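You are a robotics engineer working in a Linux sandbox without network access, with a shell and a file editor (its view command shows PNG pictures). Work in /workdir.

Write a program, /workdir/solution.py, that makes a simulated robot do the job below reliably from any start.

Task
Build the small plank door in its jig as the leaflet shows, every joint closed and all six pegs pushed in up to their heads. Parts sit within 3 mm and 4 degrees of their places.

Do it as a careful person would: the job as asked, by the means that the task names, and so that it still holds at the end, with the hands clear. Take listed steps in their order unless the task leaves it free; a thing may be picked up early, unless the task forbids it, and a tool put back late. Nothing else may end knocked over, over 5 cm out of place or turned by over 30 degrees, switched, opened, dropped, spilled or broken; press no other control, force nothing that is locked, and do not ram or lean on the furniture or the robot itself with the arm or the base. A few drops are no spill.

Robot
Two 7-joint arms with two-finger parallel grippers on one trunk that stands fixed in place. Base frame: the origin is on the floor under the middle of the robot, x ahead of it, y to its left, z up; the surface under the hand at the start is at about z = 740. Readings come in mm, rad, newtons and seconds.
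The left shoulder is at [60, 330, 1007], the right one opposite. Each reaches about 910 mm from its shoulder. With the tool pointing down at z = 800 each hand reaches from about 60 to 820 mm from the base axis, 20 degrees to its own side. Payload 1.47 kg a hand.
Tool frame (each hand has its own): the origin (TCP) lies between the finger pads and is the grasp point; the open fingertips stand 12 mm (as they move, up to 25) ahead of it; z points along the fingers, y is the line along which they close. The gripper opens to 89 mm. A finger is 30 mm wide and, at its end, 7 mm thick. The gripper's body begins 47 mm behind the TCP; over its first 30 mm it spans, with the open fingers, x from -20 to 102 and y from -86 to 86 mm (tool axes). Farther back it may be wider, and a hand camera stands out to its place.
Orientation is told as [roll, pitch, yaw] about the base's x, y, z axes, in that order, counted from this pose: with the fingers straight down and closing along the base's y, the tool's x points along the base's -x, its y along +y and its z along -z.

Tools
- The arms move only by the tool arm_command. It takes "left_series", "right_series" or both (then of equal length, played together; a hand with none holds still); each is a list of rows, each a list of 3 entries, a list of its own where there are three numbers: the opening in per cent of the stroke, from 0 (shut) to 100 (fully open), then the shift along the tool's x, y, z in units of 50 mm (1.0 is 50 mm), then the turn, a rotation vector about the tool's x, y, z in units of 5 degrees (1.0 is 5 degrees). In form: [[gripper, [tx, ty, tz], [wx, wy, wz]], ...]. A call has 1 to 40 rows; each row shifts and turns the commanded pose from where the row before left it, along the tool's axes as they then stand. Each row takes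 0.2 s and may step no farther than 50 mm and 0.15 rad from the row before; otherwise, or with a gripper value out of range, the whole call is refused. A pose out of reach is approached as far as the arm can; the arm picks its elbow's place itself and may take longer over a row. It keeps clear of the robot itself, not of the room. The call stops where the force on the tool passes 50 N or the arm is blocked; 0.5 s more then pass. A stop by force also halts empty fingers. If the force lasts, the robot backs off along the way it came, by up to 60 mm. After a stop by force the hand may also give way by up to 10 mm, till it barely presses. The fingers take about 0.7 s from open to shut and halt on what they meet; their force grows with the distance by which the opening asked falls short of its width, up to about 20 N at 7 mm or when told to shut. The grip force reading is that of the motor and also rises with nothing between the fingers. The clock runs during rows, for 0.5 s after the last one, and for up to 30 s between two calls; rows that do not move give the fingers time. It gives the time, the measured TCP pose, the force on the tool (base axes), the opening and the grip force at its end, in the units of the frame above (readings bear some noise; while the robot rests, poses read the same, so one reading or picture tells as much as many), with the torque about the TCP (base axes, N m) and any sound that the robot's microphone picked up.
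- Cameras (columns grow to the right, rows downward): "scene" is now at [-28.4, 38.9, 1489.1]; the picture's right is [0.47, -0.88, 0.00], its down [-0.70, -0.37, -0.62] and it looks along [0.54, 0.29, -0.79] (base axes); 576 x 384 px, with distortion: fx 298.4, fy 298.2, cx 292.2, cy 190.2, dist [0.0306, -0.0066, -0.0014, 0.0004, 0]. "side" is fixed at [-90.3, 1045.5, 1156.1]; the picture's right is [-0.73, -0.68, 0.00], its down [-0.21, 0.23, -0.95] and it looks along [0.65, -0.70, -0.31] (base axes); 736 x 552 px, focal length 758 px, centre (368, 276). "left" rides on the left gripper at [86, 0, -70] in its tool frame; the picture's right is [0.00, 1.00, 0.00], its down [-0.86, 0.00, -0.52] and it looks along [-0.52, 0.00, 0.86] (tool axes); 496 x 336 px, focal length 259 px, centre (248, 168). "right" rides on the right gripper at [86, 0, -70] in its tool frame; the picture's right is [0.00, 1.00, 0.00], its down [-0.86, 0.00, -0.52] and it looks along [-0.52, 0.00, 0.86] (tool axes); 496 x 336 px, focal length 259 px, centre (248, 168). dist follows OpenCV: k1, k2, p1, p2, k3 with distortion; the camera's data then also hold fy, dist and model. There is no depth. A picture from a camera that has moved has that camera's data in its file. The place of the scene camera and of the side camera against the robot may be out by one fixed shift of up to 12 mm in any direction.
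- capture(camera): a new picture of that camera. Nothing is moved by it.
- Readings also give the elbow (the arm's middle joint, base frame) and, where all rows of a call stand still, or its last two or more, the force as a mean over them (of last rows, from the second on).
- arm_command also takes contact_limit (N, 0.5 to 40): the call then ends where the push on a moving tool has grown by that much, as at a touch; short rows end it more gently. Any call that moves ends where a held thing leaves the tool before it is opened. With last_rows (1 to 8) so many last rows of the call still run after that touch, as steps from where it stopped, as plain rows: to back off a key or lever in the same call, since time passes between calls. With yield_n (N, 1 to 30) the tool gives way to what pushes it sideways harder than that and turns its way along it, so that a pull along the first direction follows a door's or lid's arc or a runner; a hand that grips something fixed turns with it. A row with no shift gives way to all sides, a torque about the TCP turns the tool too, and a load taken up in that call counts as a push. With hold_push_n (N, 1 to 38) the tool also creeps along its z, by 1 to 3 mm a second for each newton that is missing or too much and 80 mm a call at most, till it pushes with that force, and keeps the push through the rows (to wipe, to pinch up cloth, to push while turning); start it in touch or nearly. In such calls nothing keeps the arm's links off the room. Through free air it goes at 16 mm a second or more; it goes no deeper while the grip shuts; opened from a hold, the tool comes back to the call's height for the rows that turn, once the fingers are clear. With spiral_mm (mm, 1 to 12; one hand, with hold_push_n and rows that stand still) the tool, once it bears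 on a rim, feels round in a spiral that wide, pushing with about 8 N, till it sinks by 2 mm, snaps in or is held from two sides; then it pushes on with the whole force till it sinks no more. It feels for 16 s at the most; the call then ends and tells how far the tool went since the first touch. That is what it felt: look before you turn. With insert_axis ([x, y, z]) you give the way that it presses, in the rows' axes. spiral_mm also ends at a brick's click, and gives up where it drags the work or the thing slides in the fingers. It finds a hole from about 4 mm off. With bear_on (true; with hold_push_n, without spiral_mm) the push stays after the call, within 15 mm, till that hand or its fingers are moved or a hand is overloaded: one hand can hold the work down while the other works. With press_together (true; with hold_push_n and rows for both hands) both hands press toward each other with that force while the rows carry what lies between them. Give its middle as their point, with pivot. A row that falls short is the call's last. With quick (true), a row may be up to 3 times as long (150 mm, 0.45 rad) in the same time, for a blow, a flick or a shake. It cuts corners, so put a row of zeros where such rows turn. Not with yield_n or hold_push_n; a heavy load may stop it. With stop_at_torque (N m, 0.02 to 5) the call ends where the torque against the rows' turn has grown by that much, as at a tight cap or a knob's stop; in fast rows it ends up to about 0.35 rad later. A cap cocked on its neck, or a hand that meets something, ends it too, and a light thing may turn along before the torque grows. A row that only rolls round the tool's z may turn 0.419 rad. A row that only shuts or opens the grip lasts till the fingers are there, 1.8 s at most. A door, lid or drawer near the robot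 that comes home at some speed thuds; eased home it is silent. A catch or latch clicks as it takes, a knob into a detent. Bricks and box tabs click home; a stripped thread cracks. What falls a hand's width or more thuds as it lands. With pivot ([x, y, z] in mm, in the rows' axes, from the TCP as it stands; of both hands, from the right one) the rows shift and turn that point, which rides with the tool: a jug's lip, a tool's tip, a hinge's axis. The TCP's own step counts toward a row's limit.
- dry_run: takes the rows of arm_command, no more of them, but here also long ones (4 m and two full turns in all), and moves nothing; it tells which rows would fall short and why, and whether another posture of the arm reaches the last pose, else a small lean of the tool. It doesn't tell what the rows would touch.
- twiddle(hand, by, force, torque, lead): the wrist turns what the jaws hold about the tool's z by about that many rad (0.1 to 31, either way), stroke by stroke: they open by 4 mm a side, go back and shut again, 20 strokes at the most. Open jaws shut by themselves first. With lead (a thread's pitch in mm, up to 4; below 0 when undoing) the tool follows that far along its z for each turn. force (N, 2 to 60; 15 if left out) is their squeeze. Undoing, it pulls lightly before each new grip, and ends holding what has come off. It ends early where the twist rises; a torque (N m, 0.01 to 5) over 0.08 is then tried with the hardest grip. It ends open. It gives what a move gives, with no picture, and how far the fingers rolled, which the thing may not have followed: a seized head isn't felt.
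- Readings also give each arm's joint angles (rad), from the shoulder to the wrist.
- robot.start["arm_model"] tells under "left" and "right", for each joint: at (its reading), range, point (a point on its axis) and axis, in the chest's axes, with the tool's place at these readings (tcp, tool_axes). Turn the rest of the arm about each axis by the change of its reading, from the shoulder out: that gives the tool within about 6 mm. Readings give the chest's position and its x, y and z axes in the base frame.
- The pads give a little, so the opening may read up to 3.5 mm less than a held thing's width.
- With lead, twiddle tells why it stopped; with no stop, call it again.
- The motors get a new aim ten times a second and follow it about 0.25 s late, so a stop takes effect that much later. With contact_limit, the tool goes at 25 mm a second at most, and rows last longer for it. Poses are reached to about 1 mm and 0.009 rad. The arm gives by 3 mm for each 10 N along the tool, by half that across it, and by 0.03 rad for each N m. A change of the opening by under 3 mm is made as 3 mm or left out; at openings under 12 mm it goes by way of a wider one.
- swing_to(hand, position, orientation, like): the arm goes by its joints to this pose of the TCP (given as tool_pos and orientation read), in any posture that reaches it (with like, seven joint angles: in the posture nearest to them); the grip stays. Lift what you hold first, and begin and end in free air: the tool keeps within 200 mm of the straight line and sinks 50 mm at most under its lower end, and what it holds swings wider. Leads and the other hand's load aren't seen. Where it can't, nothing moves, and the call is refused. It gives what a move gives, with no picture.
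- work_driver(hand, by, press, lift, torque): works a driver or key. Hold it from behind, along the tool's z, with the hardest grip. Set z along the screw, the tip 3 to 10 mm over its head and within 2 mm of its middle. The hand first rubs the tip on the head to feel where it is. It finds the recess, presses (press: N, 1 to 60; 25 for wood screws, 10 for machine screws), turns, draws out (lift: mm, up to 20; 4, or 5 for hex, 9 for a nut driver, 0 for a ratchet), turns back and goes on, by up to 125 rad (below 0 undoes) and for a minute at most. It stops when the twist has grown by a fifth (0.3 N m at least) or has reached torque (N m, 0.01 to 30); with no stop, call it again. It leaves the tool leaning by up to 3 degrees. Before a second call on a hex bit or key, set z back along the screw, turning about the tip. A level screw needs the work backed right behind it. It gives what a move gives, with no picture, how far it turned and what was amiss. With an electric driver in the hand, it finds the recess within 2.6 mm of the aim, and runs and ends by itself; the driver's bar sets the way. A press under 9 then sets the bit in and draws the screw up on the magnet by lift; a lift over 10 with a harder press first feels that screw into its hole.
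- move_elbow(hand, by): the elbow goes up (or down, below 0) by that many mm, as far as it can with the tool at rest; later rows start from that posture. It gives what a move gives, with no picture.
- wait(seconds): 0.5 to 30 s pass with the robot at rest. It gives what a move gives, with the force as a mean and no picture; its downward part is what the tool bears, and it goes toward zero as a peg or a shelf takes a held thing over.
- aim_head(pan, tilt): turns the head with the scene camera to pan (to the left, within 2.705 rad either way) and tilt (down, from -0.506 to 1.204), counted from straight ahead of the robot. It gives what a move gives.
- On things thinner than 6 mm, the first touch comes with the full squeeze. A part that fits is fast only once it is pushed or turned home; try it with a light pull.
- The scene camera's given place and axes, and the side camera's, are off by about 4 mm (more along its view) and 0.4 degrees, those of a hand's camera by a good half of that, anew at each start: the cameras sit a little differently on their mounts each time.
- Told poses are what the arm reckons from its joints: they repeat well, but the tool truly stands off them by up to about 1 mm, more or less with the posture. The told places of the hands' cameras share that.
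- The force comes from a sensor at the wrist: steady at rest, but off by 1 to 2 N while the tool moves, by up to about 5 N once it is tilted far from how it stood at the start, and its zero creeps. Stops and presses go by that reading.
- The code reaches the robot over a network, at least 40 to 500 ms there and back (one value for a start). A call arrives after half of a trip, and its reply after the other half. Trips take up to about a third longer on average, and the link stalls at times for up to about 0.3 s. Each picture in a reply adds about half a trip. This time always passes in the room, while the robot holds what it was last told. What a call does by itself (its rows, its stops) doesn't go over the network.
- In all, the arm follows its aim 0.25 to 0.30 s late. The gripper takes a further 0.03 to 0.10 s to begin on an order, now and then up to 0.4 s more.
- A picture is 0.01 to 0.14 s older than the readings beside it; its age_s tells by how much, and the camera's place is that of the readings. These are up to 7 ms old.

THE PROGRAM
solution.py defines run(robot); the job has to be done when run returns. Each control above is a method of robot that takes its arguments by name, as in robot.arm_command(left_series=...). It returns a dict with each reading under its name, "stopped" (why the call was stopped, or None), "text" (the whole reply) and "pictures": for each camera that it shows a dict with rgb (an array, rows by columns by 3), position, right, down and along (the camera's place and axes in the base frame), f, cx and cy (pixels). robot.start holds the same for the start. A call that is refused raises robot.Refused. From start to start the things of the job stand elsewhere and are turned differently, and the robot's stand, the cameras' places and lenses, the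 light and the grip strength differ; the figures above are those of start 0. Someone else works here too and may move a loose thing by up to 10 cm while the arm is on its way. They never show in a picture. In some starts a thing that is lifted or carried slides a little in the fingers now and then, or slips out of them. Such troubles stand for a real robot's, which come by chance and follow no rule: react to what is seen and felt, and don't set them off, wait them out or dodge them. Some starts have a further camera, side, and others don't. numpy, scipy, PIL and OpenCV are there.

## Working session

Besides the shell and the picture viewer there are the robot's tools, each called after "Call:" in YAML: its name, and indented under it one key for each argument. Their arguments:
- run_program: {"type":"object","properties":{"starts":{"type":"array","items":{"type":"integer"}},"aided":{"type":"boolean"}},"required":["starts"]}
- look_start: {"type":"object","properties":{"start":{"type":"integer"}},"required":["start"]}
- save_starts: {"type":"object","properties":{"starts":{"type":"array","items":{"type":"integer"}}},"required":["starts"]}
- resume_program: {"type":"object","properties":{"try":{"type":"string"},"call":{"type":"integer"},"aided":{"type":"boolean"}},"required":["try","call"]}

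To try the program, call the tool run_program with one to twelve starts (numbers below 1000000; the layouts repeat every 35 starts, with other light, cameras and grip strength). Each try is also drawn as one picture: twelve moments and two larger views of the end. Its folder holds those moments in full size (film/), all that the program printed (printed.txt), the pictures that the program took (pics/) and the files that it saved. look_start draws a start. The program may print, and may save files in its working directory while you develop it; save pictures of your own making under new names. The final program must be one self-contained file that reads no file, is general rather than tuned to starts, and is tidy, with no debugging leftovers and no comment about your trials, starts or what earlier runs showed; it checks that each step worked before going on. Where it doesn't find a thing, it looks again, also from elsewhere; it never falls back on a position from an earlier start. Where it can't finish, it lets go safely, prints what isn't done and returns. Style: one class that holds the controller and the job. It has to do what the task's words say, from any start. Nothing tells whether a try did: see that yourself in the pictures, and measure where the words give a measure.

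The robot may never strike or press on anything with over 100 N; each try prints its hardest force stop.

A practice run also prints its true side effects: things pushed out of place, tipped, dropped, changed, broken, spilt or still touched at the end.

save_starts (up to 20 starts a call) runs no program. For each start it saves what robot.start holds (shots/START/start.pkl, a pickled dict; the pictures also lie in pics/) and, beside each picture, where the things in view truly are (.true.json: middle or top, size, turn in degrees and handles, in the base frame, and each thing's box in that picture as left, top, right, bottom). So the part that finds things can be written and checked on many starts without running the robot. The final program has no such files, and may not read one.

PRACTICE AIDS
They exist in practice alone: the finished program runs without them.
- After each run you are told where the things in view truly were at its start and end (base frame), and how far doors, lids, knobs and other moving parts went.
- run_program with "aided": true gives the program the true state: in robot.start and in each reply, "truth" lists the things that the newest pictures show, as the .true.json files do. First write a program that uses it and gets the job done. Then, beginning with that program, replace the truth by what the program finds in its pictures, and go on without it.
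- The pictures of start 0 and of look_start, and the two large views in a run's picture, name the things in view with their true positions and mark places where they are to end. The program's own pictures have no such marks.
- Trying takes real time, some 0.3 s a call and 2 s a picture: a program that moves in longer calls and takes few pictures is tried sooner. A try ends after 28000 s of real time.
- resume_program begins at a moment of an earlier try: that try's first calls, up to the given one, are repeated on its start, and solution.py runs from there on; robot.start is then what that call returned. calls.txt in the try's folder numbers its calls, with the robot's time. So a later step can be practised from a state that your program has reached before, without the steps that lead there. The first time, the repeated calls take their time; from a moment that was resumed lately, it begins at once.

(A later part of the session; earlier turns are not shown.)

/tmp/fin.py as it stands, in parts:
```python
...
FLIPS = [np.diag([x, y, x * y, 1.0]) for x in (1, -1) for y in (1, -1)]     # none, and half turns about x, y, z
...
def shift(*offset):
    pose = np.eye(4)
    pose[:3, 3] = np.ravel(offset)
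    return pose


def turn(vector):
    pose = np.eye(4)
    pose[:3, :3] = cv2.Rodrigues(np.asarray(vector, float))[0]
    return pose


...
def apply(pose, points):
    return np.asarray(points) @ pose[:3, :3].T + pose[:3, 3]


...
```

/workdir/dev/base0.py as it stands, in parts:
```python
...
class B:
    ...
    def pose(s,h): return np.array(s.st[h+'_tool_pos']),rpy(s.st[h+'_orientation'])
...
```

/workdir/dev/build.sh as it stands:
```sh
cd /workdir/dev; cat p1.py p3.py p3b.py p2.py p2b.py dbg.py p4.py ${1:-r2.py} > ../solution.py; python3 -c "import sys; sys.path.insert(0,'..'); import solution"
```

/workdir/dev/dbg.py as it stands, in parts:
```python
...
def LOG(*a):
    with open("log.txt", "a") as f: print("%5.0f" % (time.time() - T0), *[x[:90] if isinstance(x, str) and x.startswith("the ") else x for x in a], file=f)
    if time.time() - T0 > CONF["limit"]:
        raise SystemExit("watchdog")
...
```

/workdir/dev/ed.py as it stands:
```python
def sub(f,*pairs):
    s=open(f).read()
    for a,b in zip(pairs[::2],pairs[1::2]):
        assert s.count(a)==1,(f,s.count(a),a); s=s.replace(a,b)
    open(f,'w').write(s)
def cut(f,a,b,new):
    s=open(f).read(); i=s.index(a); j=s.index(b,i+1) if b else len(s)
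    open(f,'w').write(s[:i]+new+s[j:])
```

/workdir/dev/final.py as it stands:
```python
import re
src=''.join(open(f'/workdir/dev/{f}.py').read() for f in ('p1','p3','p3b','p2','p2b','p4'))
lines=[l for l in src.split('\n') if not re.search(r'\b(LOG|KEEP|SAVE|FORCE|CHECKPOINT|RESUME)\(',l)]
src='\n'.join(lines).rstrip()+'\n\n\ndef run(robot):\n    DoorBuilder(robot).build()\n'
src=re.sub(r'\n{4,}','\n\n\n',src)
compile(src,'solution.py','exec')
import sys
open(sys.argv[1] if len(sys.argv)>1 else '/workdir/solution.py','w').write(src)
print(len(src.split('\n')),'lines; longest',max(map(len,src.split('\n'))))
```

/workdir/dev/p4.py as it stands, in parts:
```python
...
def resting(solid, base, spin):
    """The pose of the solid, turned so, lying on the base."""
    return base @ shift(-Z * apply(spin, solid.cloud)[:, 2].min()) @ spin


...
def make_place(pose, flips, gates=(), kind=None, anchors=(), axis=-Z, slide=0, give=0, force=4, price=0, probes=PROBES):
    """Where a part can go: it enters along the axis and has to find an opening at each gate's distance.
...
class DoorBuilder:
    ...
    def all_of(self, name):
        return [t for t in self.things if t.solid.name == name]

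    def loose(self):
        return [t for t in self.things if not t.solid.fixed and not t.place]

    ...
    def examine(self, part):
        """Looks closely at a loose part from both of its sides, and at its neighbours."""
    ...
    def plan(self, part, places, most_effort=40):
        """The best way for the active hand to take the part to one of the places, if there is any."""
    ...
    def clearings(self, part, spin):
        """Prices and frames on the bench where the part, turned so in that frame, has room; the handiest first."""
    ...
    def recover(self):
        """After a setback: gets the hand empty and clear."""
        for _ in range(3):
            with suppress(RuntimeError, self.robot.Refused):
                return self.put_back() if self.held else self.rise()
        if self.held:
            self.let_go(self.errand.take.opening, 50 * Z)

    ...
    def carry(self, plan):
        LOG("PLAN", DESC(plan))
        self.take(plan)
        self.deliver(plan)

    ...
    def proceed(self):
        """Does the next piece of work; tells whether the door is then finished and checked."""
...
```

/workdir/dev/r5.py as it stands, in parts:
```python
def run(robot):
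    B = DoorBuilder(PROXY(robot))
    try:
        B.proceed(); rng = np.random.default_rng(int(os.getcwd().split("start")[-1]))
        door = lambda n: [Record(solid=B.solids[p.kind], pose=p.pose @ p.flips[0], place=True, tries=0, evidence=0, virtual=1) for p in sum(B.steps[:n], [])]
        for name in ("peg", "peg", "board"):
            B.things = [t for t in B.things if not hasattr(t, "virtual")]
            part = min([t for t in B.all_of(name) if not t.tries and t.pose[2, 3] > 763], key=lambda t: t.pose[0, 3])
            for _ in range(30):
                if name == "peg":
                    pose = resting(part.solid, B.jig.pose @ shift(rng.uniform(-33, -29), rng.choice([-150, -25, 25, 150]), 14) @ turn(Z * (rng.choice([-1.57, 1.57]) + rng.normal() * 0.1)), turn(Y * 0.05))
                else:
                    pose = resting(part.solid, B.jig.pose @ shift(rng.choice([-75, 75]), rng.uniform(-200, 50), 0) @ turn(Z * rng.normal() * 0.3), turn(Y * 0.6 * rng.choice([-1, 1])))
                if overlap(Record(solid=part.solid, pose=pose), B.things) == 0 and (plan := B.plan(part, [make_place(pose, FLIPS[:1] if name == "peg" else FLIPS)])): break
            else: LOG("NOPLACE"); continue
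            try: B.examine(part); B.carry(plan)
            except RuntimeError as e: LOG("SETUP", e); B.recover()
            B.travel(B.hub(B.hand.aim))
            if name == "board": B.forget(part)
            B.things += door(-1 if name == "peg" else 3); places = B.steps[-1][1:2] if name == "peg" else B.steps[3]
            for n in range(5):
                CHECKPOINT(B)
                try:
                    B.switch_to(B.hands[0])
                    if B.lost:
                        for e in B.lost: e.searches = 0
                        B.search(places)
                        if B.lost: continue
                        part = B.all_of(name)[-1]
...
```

```bash
cd /workdir/dev; cp r5.py r6.py; python3 - <<'E'
from ed import sub
sub('r6.py','''        for name in ("peg", "peg", "board"):
''','''        for _ in range(4):
            if B.steps[0][0].part: break
            try: B.proceed()
            except RuntimeError as e: LOG("SETUP", e); B.recover()
        st = [t for t in B.loose() if t.solid.name == "stile"][0]; B.examine(st)
        sp = [make_place(resting(st.solid, b, np.eye(4)), FLIPS) for p, b in B.clearings(st, np.eye(4)) if apply(b, st.solid.cloud)[:, 1].min() > B.jig.pose[1, 3] + 300 or apply(b, st.solid.cloud)[:, 0].min() > B.jig.pose[0, 3]][:12]
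        sp += [make_place(resting(st.solid, B.all_of("stand")[0].pose @ shift(Z * B.solids["stand"].high[2]), turn(Y * 0.3)), FLIPS, price=5)]
        if plan := B.plan(st, sp): B.carry(plan); B.examine(st)
        else: LOG("NOSTILE"); return
        for name in ("peg", "peg", "board"):
''')
sub('r6.py','sum(B.steps[:n], [])]','sum(B.steps[1:n], [])]')
sub('r6.py','[-150, -25, 25, 150]','[-150, 25, 150]')
sub('r6.py','for n in range(5)','for n in range(4)')
E
echo '{"limit":900,"text":1}' > conf.json; sh build.sh r6.py
```

```text
(no output)
```

Call:
run_program:
  starts: [131,134,137,145]

```text
start 131: the program ran to its end; ended at 504 s after 221 calls; force stops 0; side effects: none; picture: runs/028_start131/film.png
truly, at the start (base frame, mm): door stile middle [428.0, 247.0, 760.0], turned -87.0 degrees; door stile middle [313.0, 270.0, 760.0], turned -99.0 degrees; end rail middle [646.0, 350.0, 751.0], turned 8.0 degrees; middle rail middle [592.0, 765.0, 751.0], turned 180.0 degrees; end rail middle [514.0, 771.0, 751.0], turned 160.0 degrees; door board middle [462.0, -80.0, 781.0], turned -90.0 degrees; door board middle [502.0, -80.0, 781.0], turned -90.0 degrees; door board middle [542.0, -80.0, 781.0], turned -90.0 degrees; door board middle [582.0, -80.0, 781.0], turned -90.0 degrees; oak peg middle [370.0, 579.0, 767.0], turned -90.0 degrees; oak peg middle [370.0, 541.0, 767.0], turned -90.0 degrees; oak peg middle [370.0, 503.0, 767.0], turned -90.0 degrees; oak peg middle [370.0, -41.0, 767.0], turned -90.0 degrees; oak peg middle [370.0, -79.0, 767.0], turned -90.0 degrees; oak peg middle [370.0, -117.0, 767.0], turned -90.0 degrees; brass lever middle [470.0, -249.0, 759.0], turned -90.0 degrees
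truly, at the end (base frame, mm):

start 134: the program ran to its end; ended at 463 s after 217 calls; force stops 0; side effects: none; picture: runs/028_start134/film.png
truly, at the start (base frame, mm): door stile middle [478.0, 315.0, 760.0], turned 88.0 degrees; door stile middle [407.0, 260.0, 760.0], turned -90.0 degrees; end rail middle [694.0, 719.0, 751.0], turned 108.0 degrees; middle rail middle [426.0, 716.0, 751.0], turned 92.0 degrees; end rail middle [347.0, 495.0, 751.0], turned -180.0 degrees; door board middle [512.0, -30.0, 781.0], turned -90.0 degrees; door board middle [552.0, -30.0, 781.0], turned -90.0 degrees; door board middle [592.0, -30.0, 781.0], turned -90.0 degrees; door board middle [632.0, -30.0, 781.0], turned -90.0 degrees; oak peg middle [420.0, 629.0, 767.0], turned -90.0 degrees; oak peg middle [420.0, 591.0, 767.0], turned -90.0 degrees; oak peg middle [420.0, 553.0, 767.0], turned -90.0 degrees; oak peg middle [420.0, 9.0, 767.0], turned -90.0 degrees; oak peg middle [420.0, -29.0, 767.0], turned -90.0 degrees; oak peg middle [420.0, -67.0, 767.0], turned -90.0 degrees; brass lever middle [520.0, -199.0, 759.0], turned -90.0 degrees
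truly, at the end (base frame, mm): door stile middle [572.0, 290.0, 790.0], turned -90.0 degrees; door stile middle [552.0, 791.0, 760.0], turned 180.0 degrees; end rail middle [694.0, 719.0, 751.0], turned 108.0 degrees; middle rail middle [426.0, 716.0, 751.0], turned 92.0 degrees; end rail middle [347.0, 495.0, 751.0], turned -180.0 degrees; door board middle [489.0, 269.0, 752.0], turned 61.0 degrees; door board middle [552.0, -30.0, 781.0], turned -90.0 degrees; door board middle [592.0, -30.0, 781.0], turned -90.0 degrees; door board middle [632.0, -30.0, 781.0], turned -90.0 degrees; oak peg middle [420.0, 629.0, 767.0], turned -90.0 degrees; oak peg middle [420.0, 591.0, 767.0], turned -90.0 degrees; oak peg middle [420.0, 553.0, 767.0], turned -90.0 degrees; oak peg middle [420.0, 9.0, 767.0], turned -90.0 degrees; oak peg middle [420.0, -29.0, 767.0], turned -90.0 degrees; oak peg middle [420.0, -67.0, 767.0], turned -90.0 degrees; door leaflet middle [822.0, 411.0, 873.0], turned -76.0 degrees

start 137: the program ran to its end; ended at 534 s after 234 calls; force stops 0; side effects: none; picture: runs/028_start137/film.png
truly, at the start (base frame, mm): door stile middle [511.0, 235.0, 760.0], turned -91.0 degrees; door stile middle [404.0, 266.0, 760.0], turned -86.0 degrees; end rail middle [742.0, 406.0, 751.0], turned -146.0 degrees; middle rail middle [402.0, 639.0, 751.0], turned 154.0 degrees; end rail middle [532.0, 726.0, 751.0], turned 136.0 degrees; door board middle [562.0, -80.0, 781.0], turned -90.0 degrees; door board middle [602.0, -80.0, 781.0], turned -90.0 degrees; door board middle [642.0, -80.0, 781.0], turned -90.0 degrees; door board middle [682.0, -80.0, 781.0], turned -90.0 degrees; oak peg middle [470.0, 579.0, 767.0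], turned -90.0 degrees; oak peg middle [470.0, 541.0, 767.0], turned -90.0 degrees; oak peg middle [470.0, 503.0, 767.0], turned -90.0 degrees; oak peg middle [470.0, -41.0, 767.0], turned -90.0 degrees; oak peg middle [470.0, -79.0, 767.0], turned -90.0 degrees; oak peg middle [470.0, -117.0, 767.0], turned -90.0 degrees; brass lever middle [570.0, -250.0, 759.0], turned -90.0 degrees
truly, at the end (base frame, mm): door stile middle [622.0, 240.0, 790.0], turned 90.0 degrees; door stile middle [751.0, 89.0, 760.0], turned -90.0 degrees; end rail middle [742.0, 406.0, 751.0], turned -146.0 degrees; middle rail middle [402.0, 639.0, 751.0], turned 154.0 degrees; end rail middle [532.0, 726.0, 751.0], turned 136.0 degrees; door board middle [503.0, 138.0, 744.0], turned 80.0 degrees; door board middle [602.0, -80.0, 781.0], turned -90.0 degrees; door board middle [642.0, -80.0, 781.0], turned -90.0 degrees; door board middle [682.0, -80.0, 781.0], turned -90.0 degrees; oak peg middle [470.0, 579.0, 767.0], turned -90.0 degrees; oak peg middle [470.0, 541.0, 767.0], turned -90.0 degrees; oak peg middle [470.0, 503.0, 767.0], turned -90.0 degrees; oak peg middle [470.0, -41.0, 767.0], turned -90.0 degrees; oak peg middle [470.0, -79.0, 767.0], turned -90.0 degrees; oak peg middle [470.0, -117.0, 767.0], turned -90.0 degrees; dead bolt middle [422.0, -548.0, 747.0], turned -90.0 degrees

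start 145: the program ran to its end; ended at 526 s after 237 calls; force stops 0; side effects: none; picture: runs/028_start145/film.png
truly, at the start (base frame, mm): door stile middle [468.0, 372.0, 760.0], turned 103.0 degrees; door stile middle [377.0, 340.0, 760.0], turned -90.0 degrees; end rail middle [314.0, 596.0, 751.0], turned 171.0 degrees; middle rail middle [770.0, 706.0, 761.0], turned 114.0 degrees; end rail middle [633.0, 699.0, 754.0], turned -102.0 degrees; door board middle [512.0, 20.0, 781.0], turned -90.0 degrees; door board middle [552.0, 20.0, 781.0], turned -90.0 degrees; door board middle [592.0, 20.0, 781.0], turned -90.0 degrees; door board middle [632.0, 20.0, 781.0], turned -90.0 degrees; oak peg middle [420.0, 679.0, 767.0], turned -90.0 degrees; oak peg middle [420.0, 641.0, 767.0], turned -90.0 degrees; oak peg middle [420.0, 603.0, 767.0], turned -90.0 degrees; oak peg middle [420.0, 59.0, 767.0], turned -90.0 degrees; oak peg middle [420.0, 21.0, 767.0], turned -90.0 degrees; oak peg middle [420.0, -17.0, 767.0], turned -90.0 degrees; brass lever middle [520.0, -150.0, 759.0], turned -90.0 degrees
truly, at the end (base frame, mm): door stile middle [572.0, 340.0, 790.0], turned -90.0 degrees; door stile middle [553.0, 840.0, 760.0], turned 30.0 degrees; end rail middle [314.0, 596.0, 751.0], turned 171.0 degrees; middle rail middle [770.0, 706.0, 761.0], turned 114.0 degrees; end rail middle [633.0, 699.0, 754.0], turned -102.0 degrees; door board middle [696.0, 354.0, 744.0], turned -88.0 degrees; door board middle [552.0, 20.0, 781.0], turned -90.0 degrees; door board middle [592.0, 20.0, 781.0], turned -90.0 degrees; door board middle [632.0, 20.0, 781.0], turned -90.0 degrees; oak peg middle [420.0, 679.0, 767.0], turned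 -90.0 degrees; oak peg middle [420.0, 641.0, 767.0], turned -90.0 degrees; oak peg middle [420.0, 603.0, 767.0], turned -90.0 degrees; oak peg middle [420.0, 59.0, 767.0], turned -90.0 degrees; oak peg middle [420.0, 21.0, 767.0], turned -90.0 degrees; oak peg middle [420.0, -17.0, 767.0], turned -90.0 degrees; door leaflet middle [851.0, 457.0, 873.0], turned -90.0 degrees
```

```bash
cd /workdir/runs; for s in 131 134 137 145; do echo == $s; grep -E 'PUSH|GOT|STUCK|SETBACK|SETUP|GAVE|NOPLACE|NOSTILE|Trace|Error|PLAN' 028_start$s/log.txt | cut -c1-230; done
```

```text
== 131
  165 PLAN stile at [429. 246. 761.] -> [522. 240. 790.] cost -1.7 ease 1.00 w 22/36 pick [ -0.   0. -87.] home [  0.  -0. -90.] short 0 grip [ 0.  0. 12.] n15
  218 PLAN stile at [313. 270. 760.] -> [653. 740. 760.] cost -1.1 ease 0.37 w 22/36 pick [10. -2. 81.] home [10.  0. 90.] short 0 grip [ 0. -4. 12.] n30
  516 NOPLACE
  766 NOPLACE
  801 PLAN board at [462. -80. 781.] -> [597.  61. 768.] cost 0.6 ease 1.00 w 8/22 pick [-10.  -0. -90.] home [ 17. -31. 105.] short 0 grip [-18. -30.  35.] n42
  879 PUSH board [604.59  56.12 751.12] [array([609.37,  55.96, 829.51]), array([609.37,  55.96, 779.51]), array([609.37,  55.96, 779.51]), array([666.21, 104.87, 772.51])] [  0.33   9.55 147.76] [ -0.     0.   177.76]
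Traceback (most recent call last):
== 134
  163 PLAN stile at [478. 316. 759.] -> [572. 291. 789.] cost -1.6 ease 0.70 w 22/36 pick [ 0.  0. 88.] home [  0.   0. -90.] short 0 grip [ 0.  0. 12.] n39
  210 PLAN stile at [408. 260. 760.] -> [552. 791. 759.] cost -1.7 ease 1.00 w 22/36 pick [  0.  -0. -90.] home [  -0.    0. -180.] short 0 grip [ 0.  0. 12.] n28
  479 NOPLACE
  733 NOPLACE
  769 PLAN board at [512. -30. 781.] -> [497. 273. 768.] cost 1.3 ease 1.00 w 8/22 pick [-50.  -0.  90.] home [  57.   10. -122.] short 0 grip [ -7. -74.  18.] n46
  828 PLAN board at [488. 270. 752.] -> [572. 206. 901.] cost 2.5 ease 0.66 w 66/73 pick [   1.   -7. -119.] home [  0. -90. -90.] short 16 grip [-14. -10.   0.] n71
  838 GOT board 0
== 137
  170 PLAN stile at [511. 235. 760.] -> [622. 240. 790.] cost -1.6 ease 0.70 w 22/36 pick [-0.  0. 89.] home [  0.  -0. -90.] short 0 grip [ 0.  0. 12.] n39
  226 PLAN stile at [404. 266. 760.] -> [752.  89. 760.] cost -1.5 ease 0.85 w 22/36 pick [-20.  -1.  94.] home [-20.   0.  90.] short 0 grip [ 0.  9. 15.] n25
  495 NOPLACE
  732 NOPLACE
  749 PLAN board at [562. -80. 781.] -> [547. 163. 769.] cost -1.5 ease 0.70 w 8/22 pick [  0.   0. -90.] home [ -7. -34.  79.] short 0 grip [-10.   2.  15.] n43
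  809 PUSH board [535.26 166.16 744.14] [array([533.56, 166.43, 827.04]), array([533.56, 166.43, 777.04]), array([533.56, 166.43, 777.04]), array([500.07, 136.26, 777.04])] [ -5.48 -33.94 170.82] [ -5.48 -33.94 170.82]
  830 PLAN board at [503. 137. 744.] -> [622. 155. 902.] cost 3.1 ease 1.00 w 66/80 pick [-0. -0. 80.] home [ -0. -90. -90.] short 20 grip [-18.   0.   0.] n49
  843 GOT board 1
Traceback (most recent call last):
AttributeError: 'NoneType' object has no attribute 'place'
== 145
  163 PLAN stile at [469. 373. 760.] -> [572. 341. 790.] cost -1.6 ease 0.70 w 22/36 pick [  0.   0. -77.] home [ 0.  0. 90.] short 0 grip [ 0.  0. 12.] n41
  210 PLAN stile at [377. 341. 760.] -> [552. 841. 760.] cost -1.4 ease 0.51 w 22/36 pick [ -0.  -0. -90.] home [ 0. -0. 30.] short 0 grip [ 0.  0. 12.] n32
  510 NOPLACE
  769 NOPLACE
  788 PLAN board at [512.  20. 781.] -> [647. 356. 768.] cost 2.5 ease 0.70 w 8/22 pick [-70.  -0.  90.] home [-73.  10. 118.] short 0 grip [26. -8. 37.] n25
  847 PUSH board [651.27 361.84 743.57] [array([670.72, 403.44, 821.99]), array([670.72, 403.44, 771.99]), array([670.72, 403.44, 771.99]), array([715.01, 396.55, 771.99])] [ 0.   0.  92.1] [ 0.   0.  92.1]
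  877 PLAN board at [695. 356. 744.] -> [573. 256. 902.] cost 5.8 ease 0.13 w 66/80 pick [-0.  0. 92.] home [  0. -90.  90.] short 20 grip [-18.  -0.   0.] n35
  891 GOT board 1
Traceback (most recent call last):
```

```bash
cd /workdir/runs; for s in 131 137 145; do echo == $s; sed -n '/Traceback/,$p' 028_start$s/log.txt | tail -9 | cut -c1-160; done; cd ..; echo '{"limit":4200,"text":1}' > dev/conf.json; python3 dev/final.py; cp solution.py dev/final_029.py; python3 -m pyflakes solution.py 2>&1 | head; grep -nE 'open\(|pickle|import ' solution.py
```

```text
== 131
  File "solution.py", line 1114, in snap
    KEEP(self, picture)
    ~~~~^^^^^^^^^^^^^^^
  File "solution.py", line 780, in KEEP
    LOG("   view", NV[0]); NV[0] += 1
    ~~~^^^^^^^^^^^^^^^^^^
  File "solution.py", line 773, in LOG
    raise SystemExit("watchdog")
SystemExit: watchdog
== 137
    LOG("PLAN", DESC(plan)); B.take(plan); B.check_grip(); LOG("GOT", name, n); B.put_back(); part.place = True; break
                                                                                ~~~~~~~~~~^^
  File "solution.py", line 1678, in put_back
    self.secure(other.part, other)
    ~~~~~~~~~~~^^^^^^^^^^^^^^^^^^^
  File "solution.py", line 1733, in secure
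    slacks = (3.5, 4.2, 4.8) if board or part.place and not peg else (1.5, 2.2, 2.8)
                                         ^^^^^^^^^^
AttributeError: 'NoneType' object has no attribute 'place'
== 145
    return self.follow(between(self.hand.aim, goal, step=step), contact_limit=force)
           ~~~~~~~~~~~^^^^^^^^^^^^^^^^^^^^^^^^^^^^^^^^^^^^^^^^^^^^^^^^^^^^^^^^^^^^^^
  File "solution.py", line 921, in follow
    self.read(self.robot.wait(seconds=0.5))
              ~~~~~~~~~~~~~~~^^^^^^^^^^^^^
  File "solution.py", line 805, in call
    if CALLS[0] > 2500 or time.time() - T0 > CONF["limit"]: raise SystemExit("watchdog")
                                                            ^^^^^^^^^^^^^^^^^^^^^^^^^^^^
SystemExit: watchdog
1791 lines; longest 120
python3.13: No module named pyflakes
6:from bisect import bisect_left
7:from contextlib import suppress
8:from functools import lru_cache
9:from heapq import heappop, heappush
10:from itertools import combinations, islice, permutations, product
11:from types import SimpleNamespace as Record
13:import cv2
14:import numpy as np
15:from scipy.spatial import ConvexHull, cKDTree
16:from scipy.spatial.transform import Rotation
```

Call:
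run_program:
  starts: [154,155,156,157,158,159,160,161,162,163,164,165]

```text
start 154: the program ran to its end; ended at 1762 s after 905 calls; force stops 0; side effects: none; picture: runs/029_start154/film.png
truly, at the start (base frame, mm): door stile middle [519.0, 250.0, 760.0], turned -90.0 degrees; door stile middle [453.0, 201.0, 760.0], turned -91.0 degrees; end rail middle [598.0, 160.0, 751.0], turned 174.0 degrees; middle rail middle [790.0, 646.0, 751.0], turned 44.0 degrees; end rail middle [493.0, 630.0, 751.0], turned 133.0 degrees; door board middle [612.0, -80.0, 781.0], turned -90.0 degrees; door board middle [652.0, -80.0, 781.0], turned -90.0 degrees; door board middle [692.0, -80.0, 781.0], turned -90.0 degrees; door board middle [732.0, -80.0, 781.0], turned -90.0 degrees; oak peg middle [520.0, 579.0, 767.0], turned -90.0 degrees; oak peg middle [520.0, 541.0, 767.0], turned -90.0 degrees; oak peg middle [520.0, 503.0, 767.0], turned -90.0 degrees; oak peg middle [520.0, -41.0, 767.0], turned -90.0 degrees; oak peg middle [520.0, -79.0, 767.0], turned -90.0 degrees; oak peg middle [520.0, -117.0, 767.0], turned -90.0 degrees; brass lever middle [620.0, -250.0, 759.0], turned -90.0 degrees
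truly, at the end (base frame, mm): door stile middle [672.0, 240.0, 790.0], turned 90.0 degrees; door stile middle [672.0, 240.0, 950.0], turned 90.0 degrees; end rail middle [672.0, 75.0, 870.0], turned 90.0 degrees; middle rail middle [672.0, 240.0, 870.0], turned -90.0 degrees; end rail middle [672.0, 405.0, 870.0], turned -90.0 degrees; door board middle [672.0, 155.0, 836.0], turned -90.0 degrees; door board middle [672.0, 325.0, 836.0], turned -90.0 degrees; door board middle [672.0, 325.0, 902.0], turned -90.0 degrees; door board middle [672.0, 155.0, 902.0], turned -90.0 degrees; oak peg middle [669.0, 241.0, 952.0], turned -90.0 degrees; oak peg middle [668.0, 405.0, 952.0], turned -90.0 degrees; oak peg middle [668.0, 405.0, 786.0], turned -90.0 degrees; oak peg middle [669.0, 75.0, 952.0], turned -90.0 degrees; oak peg middle [668.0, 75.0, 786.0], turned -90.0 degrees; oak peg middle [668.0, 240.0, 786.0], turned -90.0 degrees; dead bolt middle [472.0, -548.0, 747.0], turned -90.0 degrees
Setback: the peg isn't in the fingers as it should be
Setback: the peg isn't where it was

start 155: the program ran to its end; ended at 1582 s after 773 calls; force stops 0; side effects: none; picture: runs/029_start155/film.png
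truly, at the start (base frame, mm): door stile middle [376.0, -25.0, 760.0], turned -89.0 degrees; door stile middle [427.0, 240.0, 760.0], turned -90.0 degrees; end rail middle [562.0, 552.0, 821.0], turned 89.0 degrees; middle rail middle [514.0, 252.0, 751.0], turned 14.0 degrees; end rail middle [756.0, 446.0, 751.0], turned 143.0 degrees; door board middle [562.0, -80.0, 781.0], turned -90.0 degrees; door board middle [602.0, -80.0, 781.0], turned -90.0 degrees; door board middle [642.0, -80.0, 781.0], turned -90.0 degrees; door board middle [682.0, -80.0, 781.0], turned -90.0 degrees; oak peg middle [470.0, 579.0, 767.0], turned -90.0 degrees; oak peg middle [470.0, 541.0, 767.0], turned -90.0 degrees; oak peg middle [470.0, 503.0, 767.0], turned -90.0 degrees; oak peg middle [470.0, -41.0, 767.0], turned -90.0 degrees; oak peg middle [470.0, -79.0, 767.0], turned -90.0 degrees; oak peg middle [470.0, -117.0, 767.0], turned -90.0 degrees; brass lever middle [570.0, -250.0, 759.0], turned -90.0 degrees
truly, at the end (base frame, mm): door stile middle [622.0, 240.0, 790.0], turned 90.0 degrees; door stile middle [622.0, 240.0, 950.0], turned 90.0 degrees; end rail middle [622.0, 405.0, 870.0], turned -90.0 degrees; middle rail middle [622.0, 240.0, 870.0], turned 90.0 degrees; end rail middle [622.0, 75.0, 870.0], turned 90.0 degrees; door board middle [622.0, 325.0, 836.0], turned 90.0 degrees; door board middle [622.0, 155.0, 836.0], turned 90.0 degrees; door board middle [622.0, 325.0, 902.0], turned 90.0 degrees; door board middle [622.0, 155.0, 902.0], turned -90.0 degrees; oak peg middle [618.0, 241.0, 786.0], turned -90.0 degrees; oak peg middle [618.0, 405.0, 786.0], turned -90.0 degrees; oak peg middle [619.0, 240.0, 952.0], turned -90.0 degrees; oak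 peg middle [618.0, 75.0, 952.0], turned -90.0 degrees; oak peg middle [619.0, 405.0, 952.0], turned -90.0 degrees; oak peg middle [618.0, 75.0, 786.0], turned -90.0 degrees; dead bolt middle [422.0, -548.0, 747.0], turned -90.0 degrees

start 156: the program ran to its end; ended at 1531 s after 771 calls; force stops 0; side effects: none; picture: runs/029_start156/film.png
truly, at the start (base frame, mm): door stile middle [526.0, 270.0, 760.0], turned 83.0 degrees; door stile middle [431.0, 239.0, 760.0], turned -89.0 degrees; end rail middle [793.0, 591.0, 751.0], turned 59.0 degrees; middle rail middle [527.0, 659.0, 751.0], turned 63.0 degrees; end rail middle [394.0, 566.0, 751.0], turned 1.0 degrees; door board middle [562.0, -80.0, 781.0], turned -90.0 degrees; door board middle [602.0, -80.0, 781.0], turned -90.0 degrees; door board middle [642.0, -80.0, 781.0], turned -90.0 degrees; door board middle [682.0, -80.0, 781.0], turned -90.0 degrees; oak peg middle [470.0, 579.0, 767.0], turned -90.0 degrees; oak peg middle [470.0, 541.0, 767.0], turned -90.0 degrees; oak peg middle [470.0, 503.0, 767.0], turned -90.0 degrees; oak peg middle [470.0, -41.0, 767.0], turned -90.0 degrees; oak peg middle [470.0, -79.0, 767.0], turned -90.0 degrees; oak peg middle [470.0, -117.0, 767.0], turned -90.0 degrees; brass lever middle [570.0, -250.0, 759.0], turned -90.0 degrees
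truly, at the end (base frame, mm): door stile middle [622.0, 240.0, 790.0], turned -90.0 degrees; door stile middle [622.0, 241.0, 950.0], turned -90.0 degrees; end rail middle [622.0, 405.0, 870.0], turned -90.0 degrees; middle rail middle [622.0, 240.0, 870.0], turned -90.0 degrees; end rail middle [622.0, 75.0, 870.0], turned 90.0 degrees; door board middle [622.0, 325.0, 836.0], turned 90.0 degrees; door board middle [622.0, 156.0, 836.0], turned -90.0 degrees; door board middle [622.0, 156.0, 902.0], turned -90.0 degrees; door board middle [622.0, 325.0, 902.0], turned -90.0 degrees; oak peg middle [619.0, 75.0, 952.0], turned -90.0 degrees; oak peg middle [619.0, 406.0, 953.0], turned -90.0 degrees; oak peg middle [619.0, 240.0, 953.0], turned -90.0 degrees; oak peg middle [618.0, 240.0, 786.0], turned -90.0 degrees; oak peg middle [618.0, 406.0, 786.0], turned -90.0 degrees; oak peg middle [618.0, 75.0, 787.0], turned -90.0 degrees; dead bolt middle [422.0, -548.0, 747.0], turned -90.0 degrees
Setback: the end rail slipped out

start 157: the program ran to its end; ended at 1689 s after 832 calls; force stops 0; side effects: none; picture: runs/029_start157/film.png
truly, at the start (base frame, mm): door stile middle [516.0, 239.0, 760.0], turned -90.0 degrees; door stile middle [440.0, 227.0, 760.0], turned -91.0 degrees; end rail middle [390.0, 547.0, 751.0], turned -28.0 degrees; middle rail middle [730.0, 740.0, 751.0], turned 143.0 degrees; end rail middle [740.0, 288.0, 751.0], turned 21.0 degrees; door board middle [562.0, -80.0, 781.0], turned -90.0 degrees; door board middle [602.0, -80.0, 781.0], turned -90.0 degrees; door board middle [642.0, -80.0, 781.0], turned -90.0 degrees; door board middle [682.0, -80.0, 781.0], turned -90.0 degrees; oak peg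 middle [470.0, 579.0, 767.0], turned -90.0 degrees; oak peg middle [470.0, 541.0, 767.0], turned -90.0 degrees; oak peg middle [470.0, 503.0, 767.0], turned -90.0 degrees; oak peg middle [470.0, -41.0, 767.0], turned -90.0 degrees; oak peg middle [470.0, -79.0, 767.0], turned -90.0 degrees; oak peg middle [470.0, -117.0, 767.0], turned -90.0 degrees; brass lever middle [570.0, -250.0, 759.0], turned -90.0 degrees
truly, at the end (base frame, mm): door stile middle [622.0, 240.0, 790.0], turned 90.0 degrees; door stile middle [622.0, 240.0, 950.0], turned -90.0 degrees; end rail middle [622.0, 405.0, 870.0], turned -89.0 degrees; middle rail middle [622.0, 240.0, 870.0], turned -90.0 degrees; end rail middle [622.0, 75.0, 870.0], turned 90.0 degrees; door board middle [622.0, 326.0, 836.0], turned 90.0 degrees; door board middle [622.0, 155.0, 836.0], turned -90.0 degrees; door board middle [622.0, 155.0, 902.0], turned -90.0 degrees; door board middle [622.0, 324.0, 902.0], turned 90.0 degrees; oak peg middle [618.0, 405.0, 786.0], turned -90.0 degrees; oak peg middle [618.0, 240.0, 786.0], turned -90.0 degrees; oak peg middle [618.0, 75.0, 786.0], turned -90.0 degrees; oak peg middle [619.0, 241.0, 952.0], turned -90.0 degrees; oak peg middle [618.0, 406.0, 952.0], turned -90.0 degrees; oak peg middle [619.0, 75.0, 952.0], turned -90.0 degrees; dead bolt middle [422.0, -548.0, 747.0], turned -90.0 degrees
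Setback: the end rail slipped out
Setback: the end rail isn't where it was
Setback: the end rail isn't where it was

start 158: the program ran to its end; ended at 2136 s after 1045 calls; force stops 0; side effects: none; picture: runs/029_start158/film.png
truly, at the start (base frame, mm): door stile middle [463.0, 251.0, 760.0], turned 86.0 degrees; door stile middle [363.0, 251.0, 760.0], turned -80.0 degrees; end rail middle [363.0, 597.0, 751.0], turned 173.0 degrees; middle rail middle [667.0, 428.0, 754.0], turned -149.0 degrees; end rail middle [541.0, 567.0, 797.0], turned 10.0 degrees; door board middle [512.0, -30.0, 781.0], turned -90.0 degrees; door board middle [552.0, -30.0, 781.0], turned -90.0 degrees; door board middle [592.0, -30.0, 781.0], turned -90.0 degrees; door board middle [632.0, -30.0, 781.0], turned -90.0 degrees; oak peg middle [420.0, 629.0, 767.0], turned -90.0 degrees; oak peg middle [420.0, 591.0, 767.0], turned -90.0 degrees; oak peg middle [420.0, 553.0, 767.0], turned -90.0 degrees; oak peg middle [420.0, 9.0, 767.0], turned -90.0 degrees; oak peg middle [420.0, -29.0, 767.0], turned -90.0 degrees; oak peg middle [420.0, -67.0, 767.0], turned -90.0 degrees; brass lever middle [520.0, -200.0, 759.0], turned -90.0 degrees
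truly, at the end (base frame, mm): door stile middle [572.0, 290.0, 790.0], turned 90.0 degrees; door stile middle [572.0, 290.0, 950.0], turned 90.0 degrees; end rail middle [572.0, 125.0, 870.0], turned 90.0 degrees; middle rail middle [572.0, 290.0, 870.0], turned -90.0 degrees; end rail middle [572.0, 455.0, 870.0], turned -89.0 degrees; door board middle [572.0, 374.0, 836.0], turned -90.0 degrees; door board middle [572.0, 205.0, 836.0], turned 90.0 degrees; door board middle [572.0, 374.0, 902.0], turned 90.0 degrees; door board middle [572.0, 205.0, 902.0], turned 90.0 degrees; oak peg middle [568.0, 290.0, 786.0], turned -90.0 degrees; oak peg middle [567.0, 455.0, 952.0], turned -90.0 degrees; oak peg middle [568.0, 456.0, 786.0], turned -91.0 degrees; oak peg middle [569.0, 125.0, 952.0], turned -90.0 degrees; oak peg middle [569.0, 289.0, 952.0], turned -90.0 degrees; oak peg middle [568.0, 125.0, 786.0], turned -90.0 degrees; dead bolt middle [372.0, -498.0, 747.0], turned -90.0 degrees
Setback: the stile slipped out
Setback: the stile slipped out
Setback: the stile slipped out
Setback: the stile isn't where it was
Setback: the stile isn't where it was

start 159: the program ran to its end; ended at 1629 s after 809 calls; force stops 0; side effects: none; picture: runs/029_start159/film.png
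truly, at the start (base frame, mm): 
truly, at the end (base frame, mm): door stile middle [672.0, 240.0, 790.0], turned 90.0 degrees; door stile middle [672.0, 240.0, 950.0], turned -90.0 degrees; end rail middle [672.0, 75.0, 870.0], turned 90.0 degrees; middle rail middle [672.0, 240.0, 870.0], turned -90.0 degrees; end rail middle [672.0, 405.0, 870.0], turned -90.0 degrees; door board middle [672.0, 324.0, 836.0], turned -90.0 degrees; door board middle [672.0, 154.0, 836.0], turned -90.0 degrees; door board middle [672.0, 325.0, 902.0], turned -90.0 degrees; door board middle [672.0, 155.0, 902.0], turned 90.0 degrees; oak peg middle [669.0, 75.0, 952.0], turned -89.0 degrees; oak peg middle [669.0, 240.0, 952.0], turned -90.0 degrees; oak peg middle [668.0, 405.0, 952.0], turned -90.0 degrees; oak peg middle [668.0, 404.0, 786.0], turned -90.0 degrees; oak peg middle [668.0, 74.0, 786.0], turned -90.0 degrees; oak peg middle [668.0, 240.0, 786.0], turned -90.0 degrees; dead bolt middle [472.0, -548.0, 747.0], turned -90.0 degrees

start 160: the program ran to its end; ended at 1794 s after 852 calls; force stops 0; side effects: none; picture: runs/029_start160/film.png
truly, at the start (base frame, mm): door stile middle [548.0, 255.0, 760.0], turned 83.0 degrees; door stile middle [447.0, 260.0, 760.0], turned -96.0 degrees; end rail middle [527.0, 649.0, 751.0], turned 44.0 degrees; middle rail middle [785.0, 497.0, 751.0], turned 177.0 degrees; end rail middle [539.0, 467.0, 788.0], turned 109.0 degrees; door board middle [612.0, -80.0, 781.0], turned -90.0 degrees; door board middle [652.0, -80.0, 781.0], turned -90.0 degrees; door board middle [692.0, -80.0, 781.0], turned -90.0 degrees; door board middle [732.0, -80.0, 781.0], turned -90.0 degrees; oak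 peg middle [520.0, 579.0, 767.0], turned -90.0 degrees; oak peg middle [520.0, 541.0, 767.0], turned -90.0 degrees; oak peg middle [520.0, 502.0, 767.0], turned -90.0 degrees; oak peg middle [520.0, -41.0, 767.0], turned -90.0 degrees; oak peg middle [520.0, -79.0, 767.0], turned -90.0 degrees; oak peg middle [520.0, -117.0, 767.0], turned -90.0 degrees; brass lever middle [620.0, -250.0, 759.0], turned -90.0 degrees
truly, at the end (base frame, mm): door stile middle [672.0, 240.0, 790.0], turned 90.0 degrees; door stile middle [672.0, 241.0, 950.0], turned 90.0 degrees; end rail middle [672.0, 406.0, 870.0], turned -90.0 degrees; middle rail middle [672.0, 241.0, 870.0], turned 90.0 degrees; end rail middle [672.0, 76.0, 870.0], turned 90.0 degrees; door board middle [672.0, 155.0, 836.0], turned -90.0 degrees; door board middle [672.0, 325.0, 836.0], turned -90.0 degrees; door board middle [672.0, 325.0, 902.0], turned -90.0 degrees; door board middle [672.0, 155.0, 902.0], turned 90.0 degrees; oak peg middle [669.0, 240.0, 952.0], turned -90.0 degrees; oak peg middle [669.0, 406.0, 952.0], turned -90.0 degrees; oak peg middle [668.0, 240.0, 786.0], turned -90.0 degrees; oak peg middle [669.0, 75.0, 952.0], turned -90.0 degrees; oak peg middle [668.0, 76.0, 787.0], turned -90.0 degrees; oak peg middle [668.0, 405.0, 786.0], turned -90.0 degrees; dead bolt middle [472.0, -548.0, 747.0], turned -90.0 degrees
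Setback: the end rail isn't where it was
Setback: the fingers met something beside the peg

start 161: the program ran to its end; ended at 1699 s after 825 calls; force stops 0; side effects: none; picture: runs/029_start161/film.png
truly, at the start (base frame, mm): 
truly, at the end (base frame, mm): door stile middle [621.0, 240.0, 790.0], turned 90.0 degrees; door stile middle [622.0, 240.0, 950.0], turned -90.0 degrees; end rail middle [622.0, 405.0, 870.0], turned -90.0 degrees; middle rail middle [622.0, 240.0, 870.0], turned 90.0 degrees; end rail middle [622.0, 74.0, 870.0], turned 90.0 degrees; door board middle [622.0, 325.0, 836.0], turned 90.0 degrees; door board middle [622.0, 155.0, 836.0], turned 90.0 degrees; door board middle [622.0, 324.0, 902.0], turned -90.0 degrees; door board middle [622.0, 154.0, 902.0], turned -90.0 degrees; oak peg middle [618.0, 405.0, 786.0], turned -90.0 degrees; oak peg middle [619.0, 75.0, 952.0], turned -90.0 degrees; oak peg middle [619.0, 240.0, 953.0], turned -90.0 degrees; oak peg middle [619.0, 405.0, 952.0], turned -90.0 degrees; oak peg middle [618.0, 240.0, 786.0], turned -90.0 degrees; oak peg middle [618.0, 75.0, 787.0], turned -90.0 degrees; dead bolt middle [422.0, -548.0, 747.0], turned -90.0 degrees
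Setback: the end rail isn't where it was

start 162: the program ran to its end; ended at 1807 s after 807 calls; force stops 0; side effects: none; picture: runs/029_start162/film.png
truly, at the start (base frame, mm): door stile middle [507.0, 249.0, 760.0], turned 88.0 degrees; door stile middle [440.0, 186.0, 760.0], turned -96.0 degrees; end rail middle [683.0, 405.0, 768.0], turned 88.0 degrees; middle rail middle [744.0, 547.0, 751.0], turned -14.0 degrees; end rail middle [761.0, 227.0, 769.0], turned 85.0 degrees; door board middle [562.0, -80.0, 781.0], turned -90.0 degrees; door board middle [602.0, -80.0, 781.0], turned -90.0 degrees; door board middle [642.0, -80.0, 781.0], turned -90.0 degrees; door board middle [682.0, -80.0, 781.0], turned -90.0 degrees; oak peg middle [470.0, 579.0, 767.0], turned -90.0 degrees; oak peg middle [470.0, 541.0, 767.0], turned -90.0 degrees; oak peg middle [470.0, 503.0, 767.0], turned -90.0 degrees; oak peg middle [470.0, -41.0, 767.0], turned -90.0 degrees; oak peg middle [470.0, -79.0, 767.0], turned -90.0 degrees; oak peg middle [470.0, -117.0, 767.0], turned -90.0 degrees; brass lever middle [570.0, -250.0, 759.0], turned -90.0 degrees
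truly, at the end (base frame, mm): door stile middle [622.0, 240.0, 790.0], turned -90.0 degrees; door stile middle [622.0, 240.0, 950.0], turned -90.0 degrees; end rail middle [622.0, 405.0, 870.0], turned -90.0 degrees; middle rail middle [622.0, 240.0, 870.0], turned 90.0 degrees; end rail middle [622.0, 75.0, 870.0], turned 89.0 degrees; door board middle [622.0, 154.0, 836.0], turned -90.0 degrees; door board middle [622.0, 324.0, 836.0], turned 90.0 degrees; door board middle [622.0, 154.0, 902.0], turned -90.0 degrees; door board middle [622.0, 324.0, 902.0], turned 90.0 degrees; oak peg middle [618.0, 405.0, 786.0], turned -90.0 degrees; oak peg middle [618.0, 239.0, 786.0], turned -90.0 degrees; oak peg middle [618.0, 74.0, 786.0], turned -90.0 degrees; oak peg middle [619.0, 75.0, 952.0], turned -90.0 degrees; oak peg middle [619.0, 239.0, 952.0], turned -90.0 degrees; oak peg middle [619.0, 404.0, 952.0], turned -90.0 degrees; dead bolt middle [422.0, -548.0, 747.0], turned -90.0 degrees
Setback: the board slipped out

start 163: the program ran to its end; ended at 1761 s after 855 calls; force stops 0; side effects: none; picture: runs/029_start163/film.png
truly, at the start (base frame, mm): 
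truly, at the end (base frame, mm): door stile middle [671.0, 290.0, 790.0], turned 90.0 degrees; door stile middle [672.0, 290.0, 950.0], turned 90.0 degrees; end rail middle [672.0, 455.0, 870.0], turned -90.0 degrees; middle rail middle [672.0, 290.0, 870.0], turned 90.0 degrees; end rail middle [672.0, 125.0, 870.0], turned 90.0 degrees; door board middle [672.0, 205.0, 836.0], turned -90.0 degrees; door board middle [672.0, 376.0, 836.0], turned 90.0 degrees; door board middle [672.0, 205.0, 902.0], turned -90.0 degrees; door board middle [672.0, 376.0, 902.0], turned 90.0 degrees; oak peg middle [669.0, 125.0, 953.0], turned -90.0 degrees; oak peg middle [669.0, 290.0, 952.0], turned -90.0 degrees; oak peg middle [668.0, 455.0, 952.0], turned -90.0 degrees; oak peg middle [668.0, 289.0, 786.0], turned -90.0 degrees; oak peg middle [668.0, 455.0, 786.0], turned -90.0 degrees; oak peg middle [668.0, 124.0, 787.0], turned -90.0 degrees; dead bolt middle [472.0, -498.0, 747.0], turned -90.0 degrees
Setback: the end rail slipped out
Setback: the stile slipped out

start 164: the program ran to its end; ended at 1985 s after 970 calls; force stops 0; side effects: none; picture: runs/029_start164/film.png
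truly, at the start (base frame, mm): door stile middle [540.0, 263.0, 760.0], turned -95.0 degrees; door stile middle [456.0, 306.0, 760.0], turned -87.0 degrees; end rail middle [770.0, 430.0, 776.0], turned -149.0 degrees; middle rail middle [766.0, 439.0, 754.0], turned 30.0 degrees; end rail middle [771.0, 713.0, 751.0], turned -149.0 degrees; door board middle [612.0, -30.0, 781.0], turned -90.0 degrees; door board middle [652.0, -30.0, 781.0], turned -90.0 degrees; door board middle [692.0, -30.0, 781.0], turned -90.0 degrees; door board middle [732.0, -30.0, 781.0], turned -90.0 degrees; oak peg middle [520.0, 629.0, 767.0], turned -90.0 degrees; oak peg middle [520.0, 591.0, 767.0], turned -90.0 degrees; oak peg middle [520.0, 553.0, 767.0], turned -90.0 degrees; oak peg middle [520.0, 9.0, 767.0], turned -90.0 degrees; oak peg middle [520.0, -29.0, 767.0], turned -90.0 degrees; oak peg middle [520.0, -67.0, 767.0], turned -90.0 degrees; brass lever middle [620.0, -200.0, 759.0], turned -90.0 degrees
truly, at the end (base frame, mm): door stile middle [672.0, 290.0, 790.0], turned 90.0 degrees; door stile middle [672.0, 291.0, 950.0], turned -90.0 degrees; end rail middle [672.0, 125.0, 870.0], turned 90.0 degrees; middle rail middle [672.0, 290.0, 870.0], turned -90.0 degrees; end rail middle [672.0, 455.0, 870.0], turned -90.0 degrees; door board middle [672.0, 376.0, 836.0], turned 90.0 degrees; door board middle [672.0, 205.0, 836.0], turned 90.0 degrees; door board middle [672.0, 375.0, 902.0], turned 90.0 degrees; door board middle [672.0, 205.0, 902.0], turned -90.0 degrees; oak peg middle [669.0, 125.0, 952.0], turned -90.0 degrees; oak peg middle [669.0, 456.0, 952.0], turned -90.0 degrees; oak peg middle [669.0, 291.0, 952.0], turned -90.0 degrees; oak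 peg middle [668.0, 291.0, 786.0], turned -91.0 degrees; oak peg middle [668.0, 455.0, 786.0], turned -90.0 degrees; oak peg middle [669.0, 126.0, 787.0], turned -90.0 degrees; dead bolt middle [472.0, -498.0, 747.0], turned -90.0 degrees
Setback: the end rail isn't where it was
Setback: the peg slipped out

start 165: the program ran to its end; ended at 1724 s after 772 calls; force stops 0; side effects: none; picture: runs/029_start165/film.png
truly, at the start (base frame, mm): 
truly, at the end (base frame, mm): door stile middle [521.0, 240.0, 790.0], turned 90.0 degrees; door stile middle [522.0, 241.0, 950.0], turned -90.0 degrees; end rail middle [522.0, 405.0, 870.0], turned -90.0 degrees; middle rail middle [522.0, 240.0, 870.0], turned 90.0 degrees; end rail middle [522.0, 75.0, 870.0], turned 90.0 degrees; door board middle [522.0, 326.0, 836.0], turned -90.0 degrees; door board middle [522.0, 155.0, 836.0], turned 90.0 degrees; door board middle [522.0, 326.0, 902.0], turned -90.0 degrees; door board middle [522.0, 156.0, 902.0], turned 90.0 degrees; oak peg middle [518.0, 405.0, 786.0], turned -90.0 degrees; oak peg middle [519.0, 406.0, 952.0], turned -90.0 degrees; oak peg middle [519.0, 240.0, 952.0], turned -89.0 degrees; oak peg middle [518.0, 241.0, 786.0], turned -90.0 degrees; oak peg middle [518.0, 75.0, 786.0], turned -90.0 degrees; oak peg middle [519.0, 75.0, 952.0], turned -90.0 degrees; dead bolt middle [322.0, -548.0, 747.0], turned -90.0 degrees
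```

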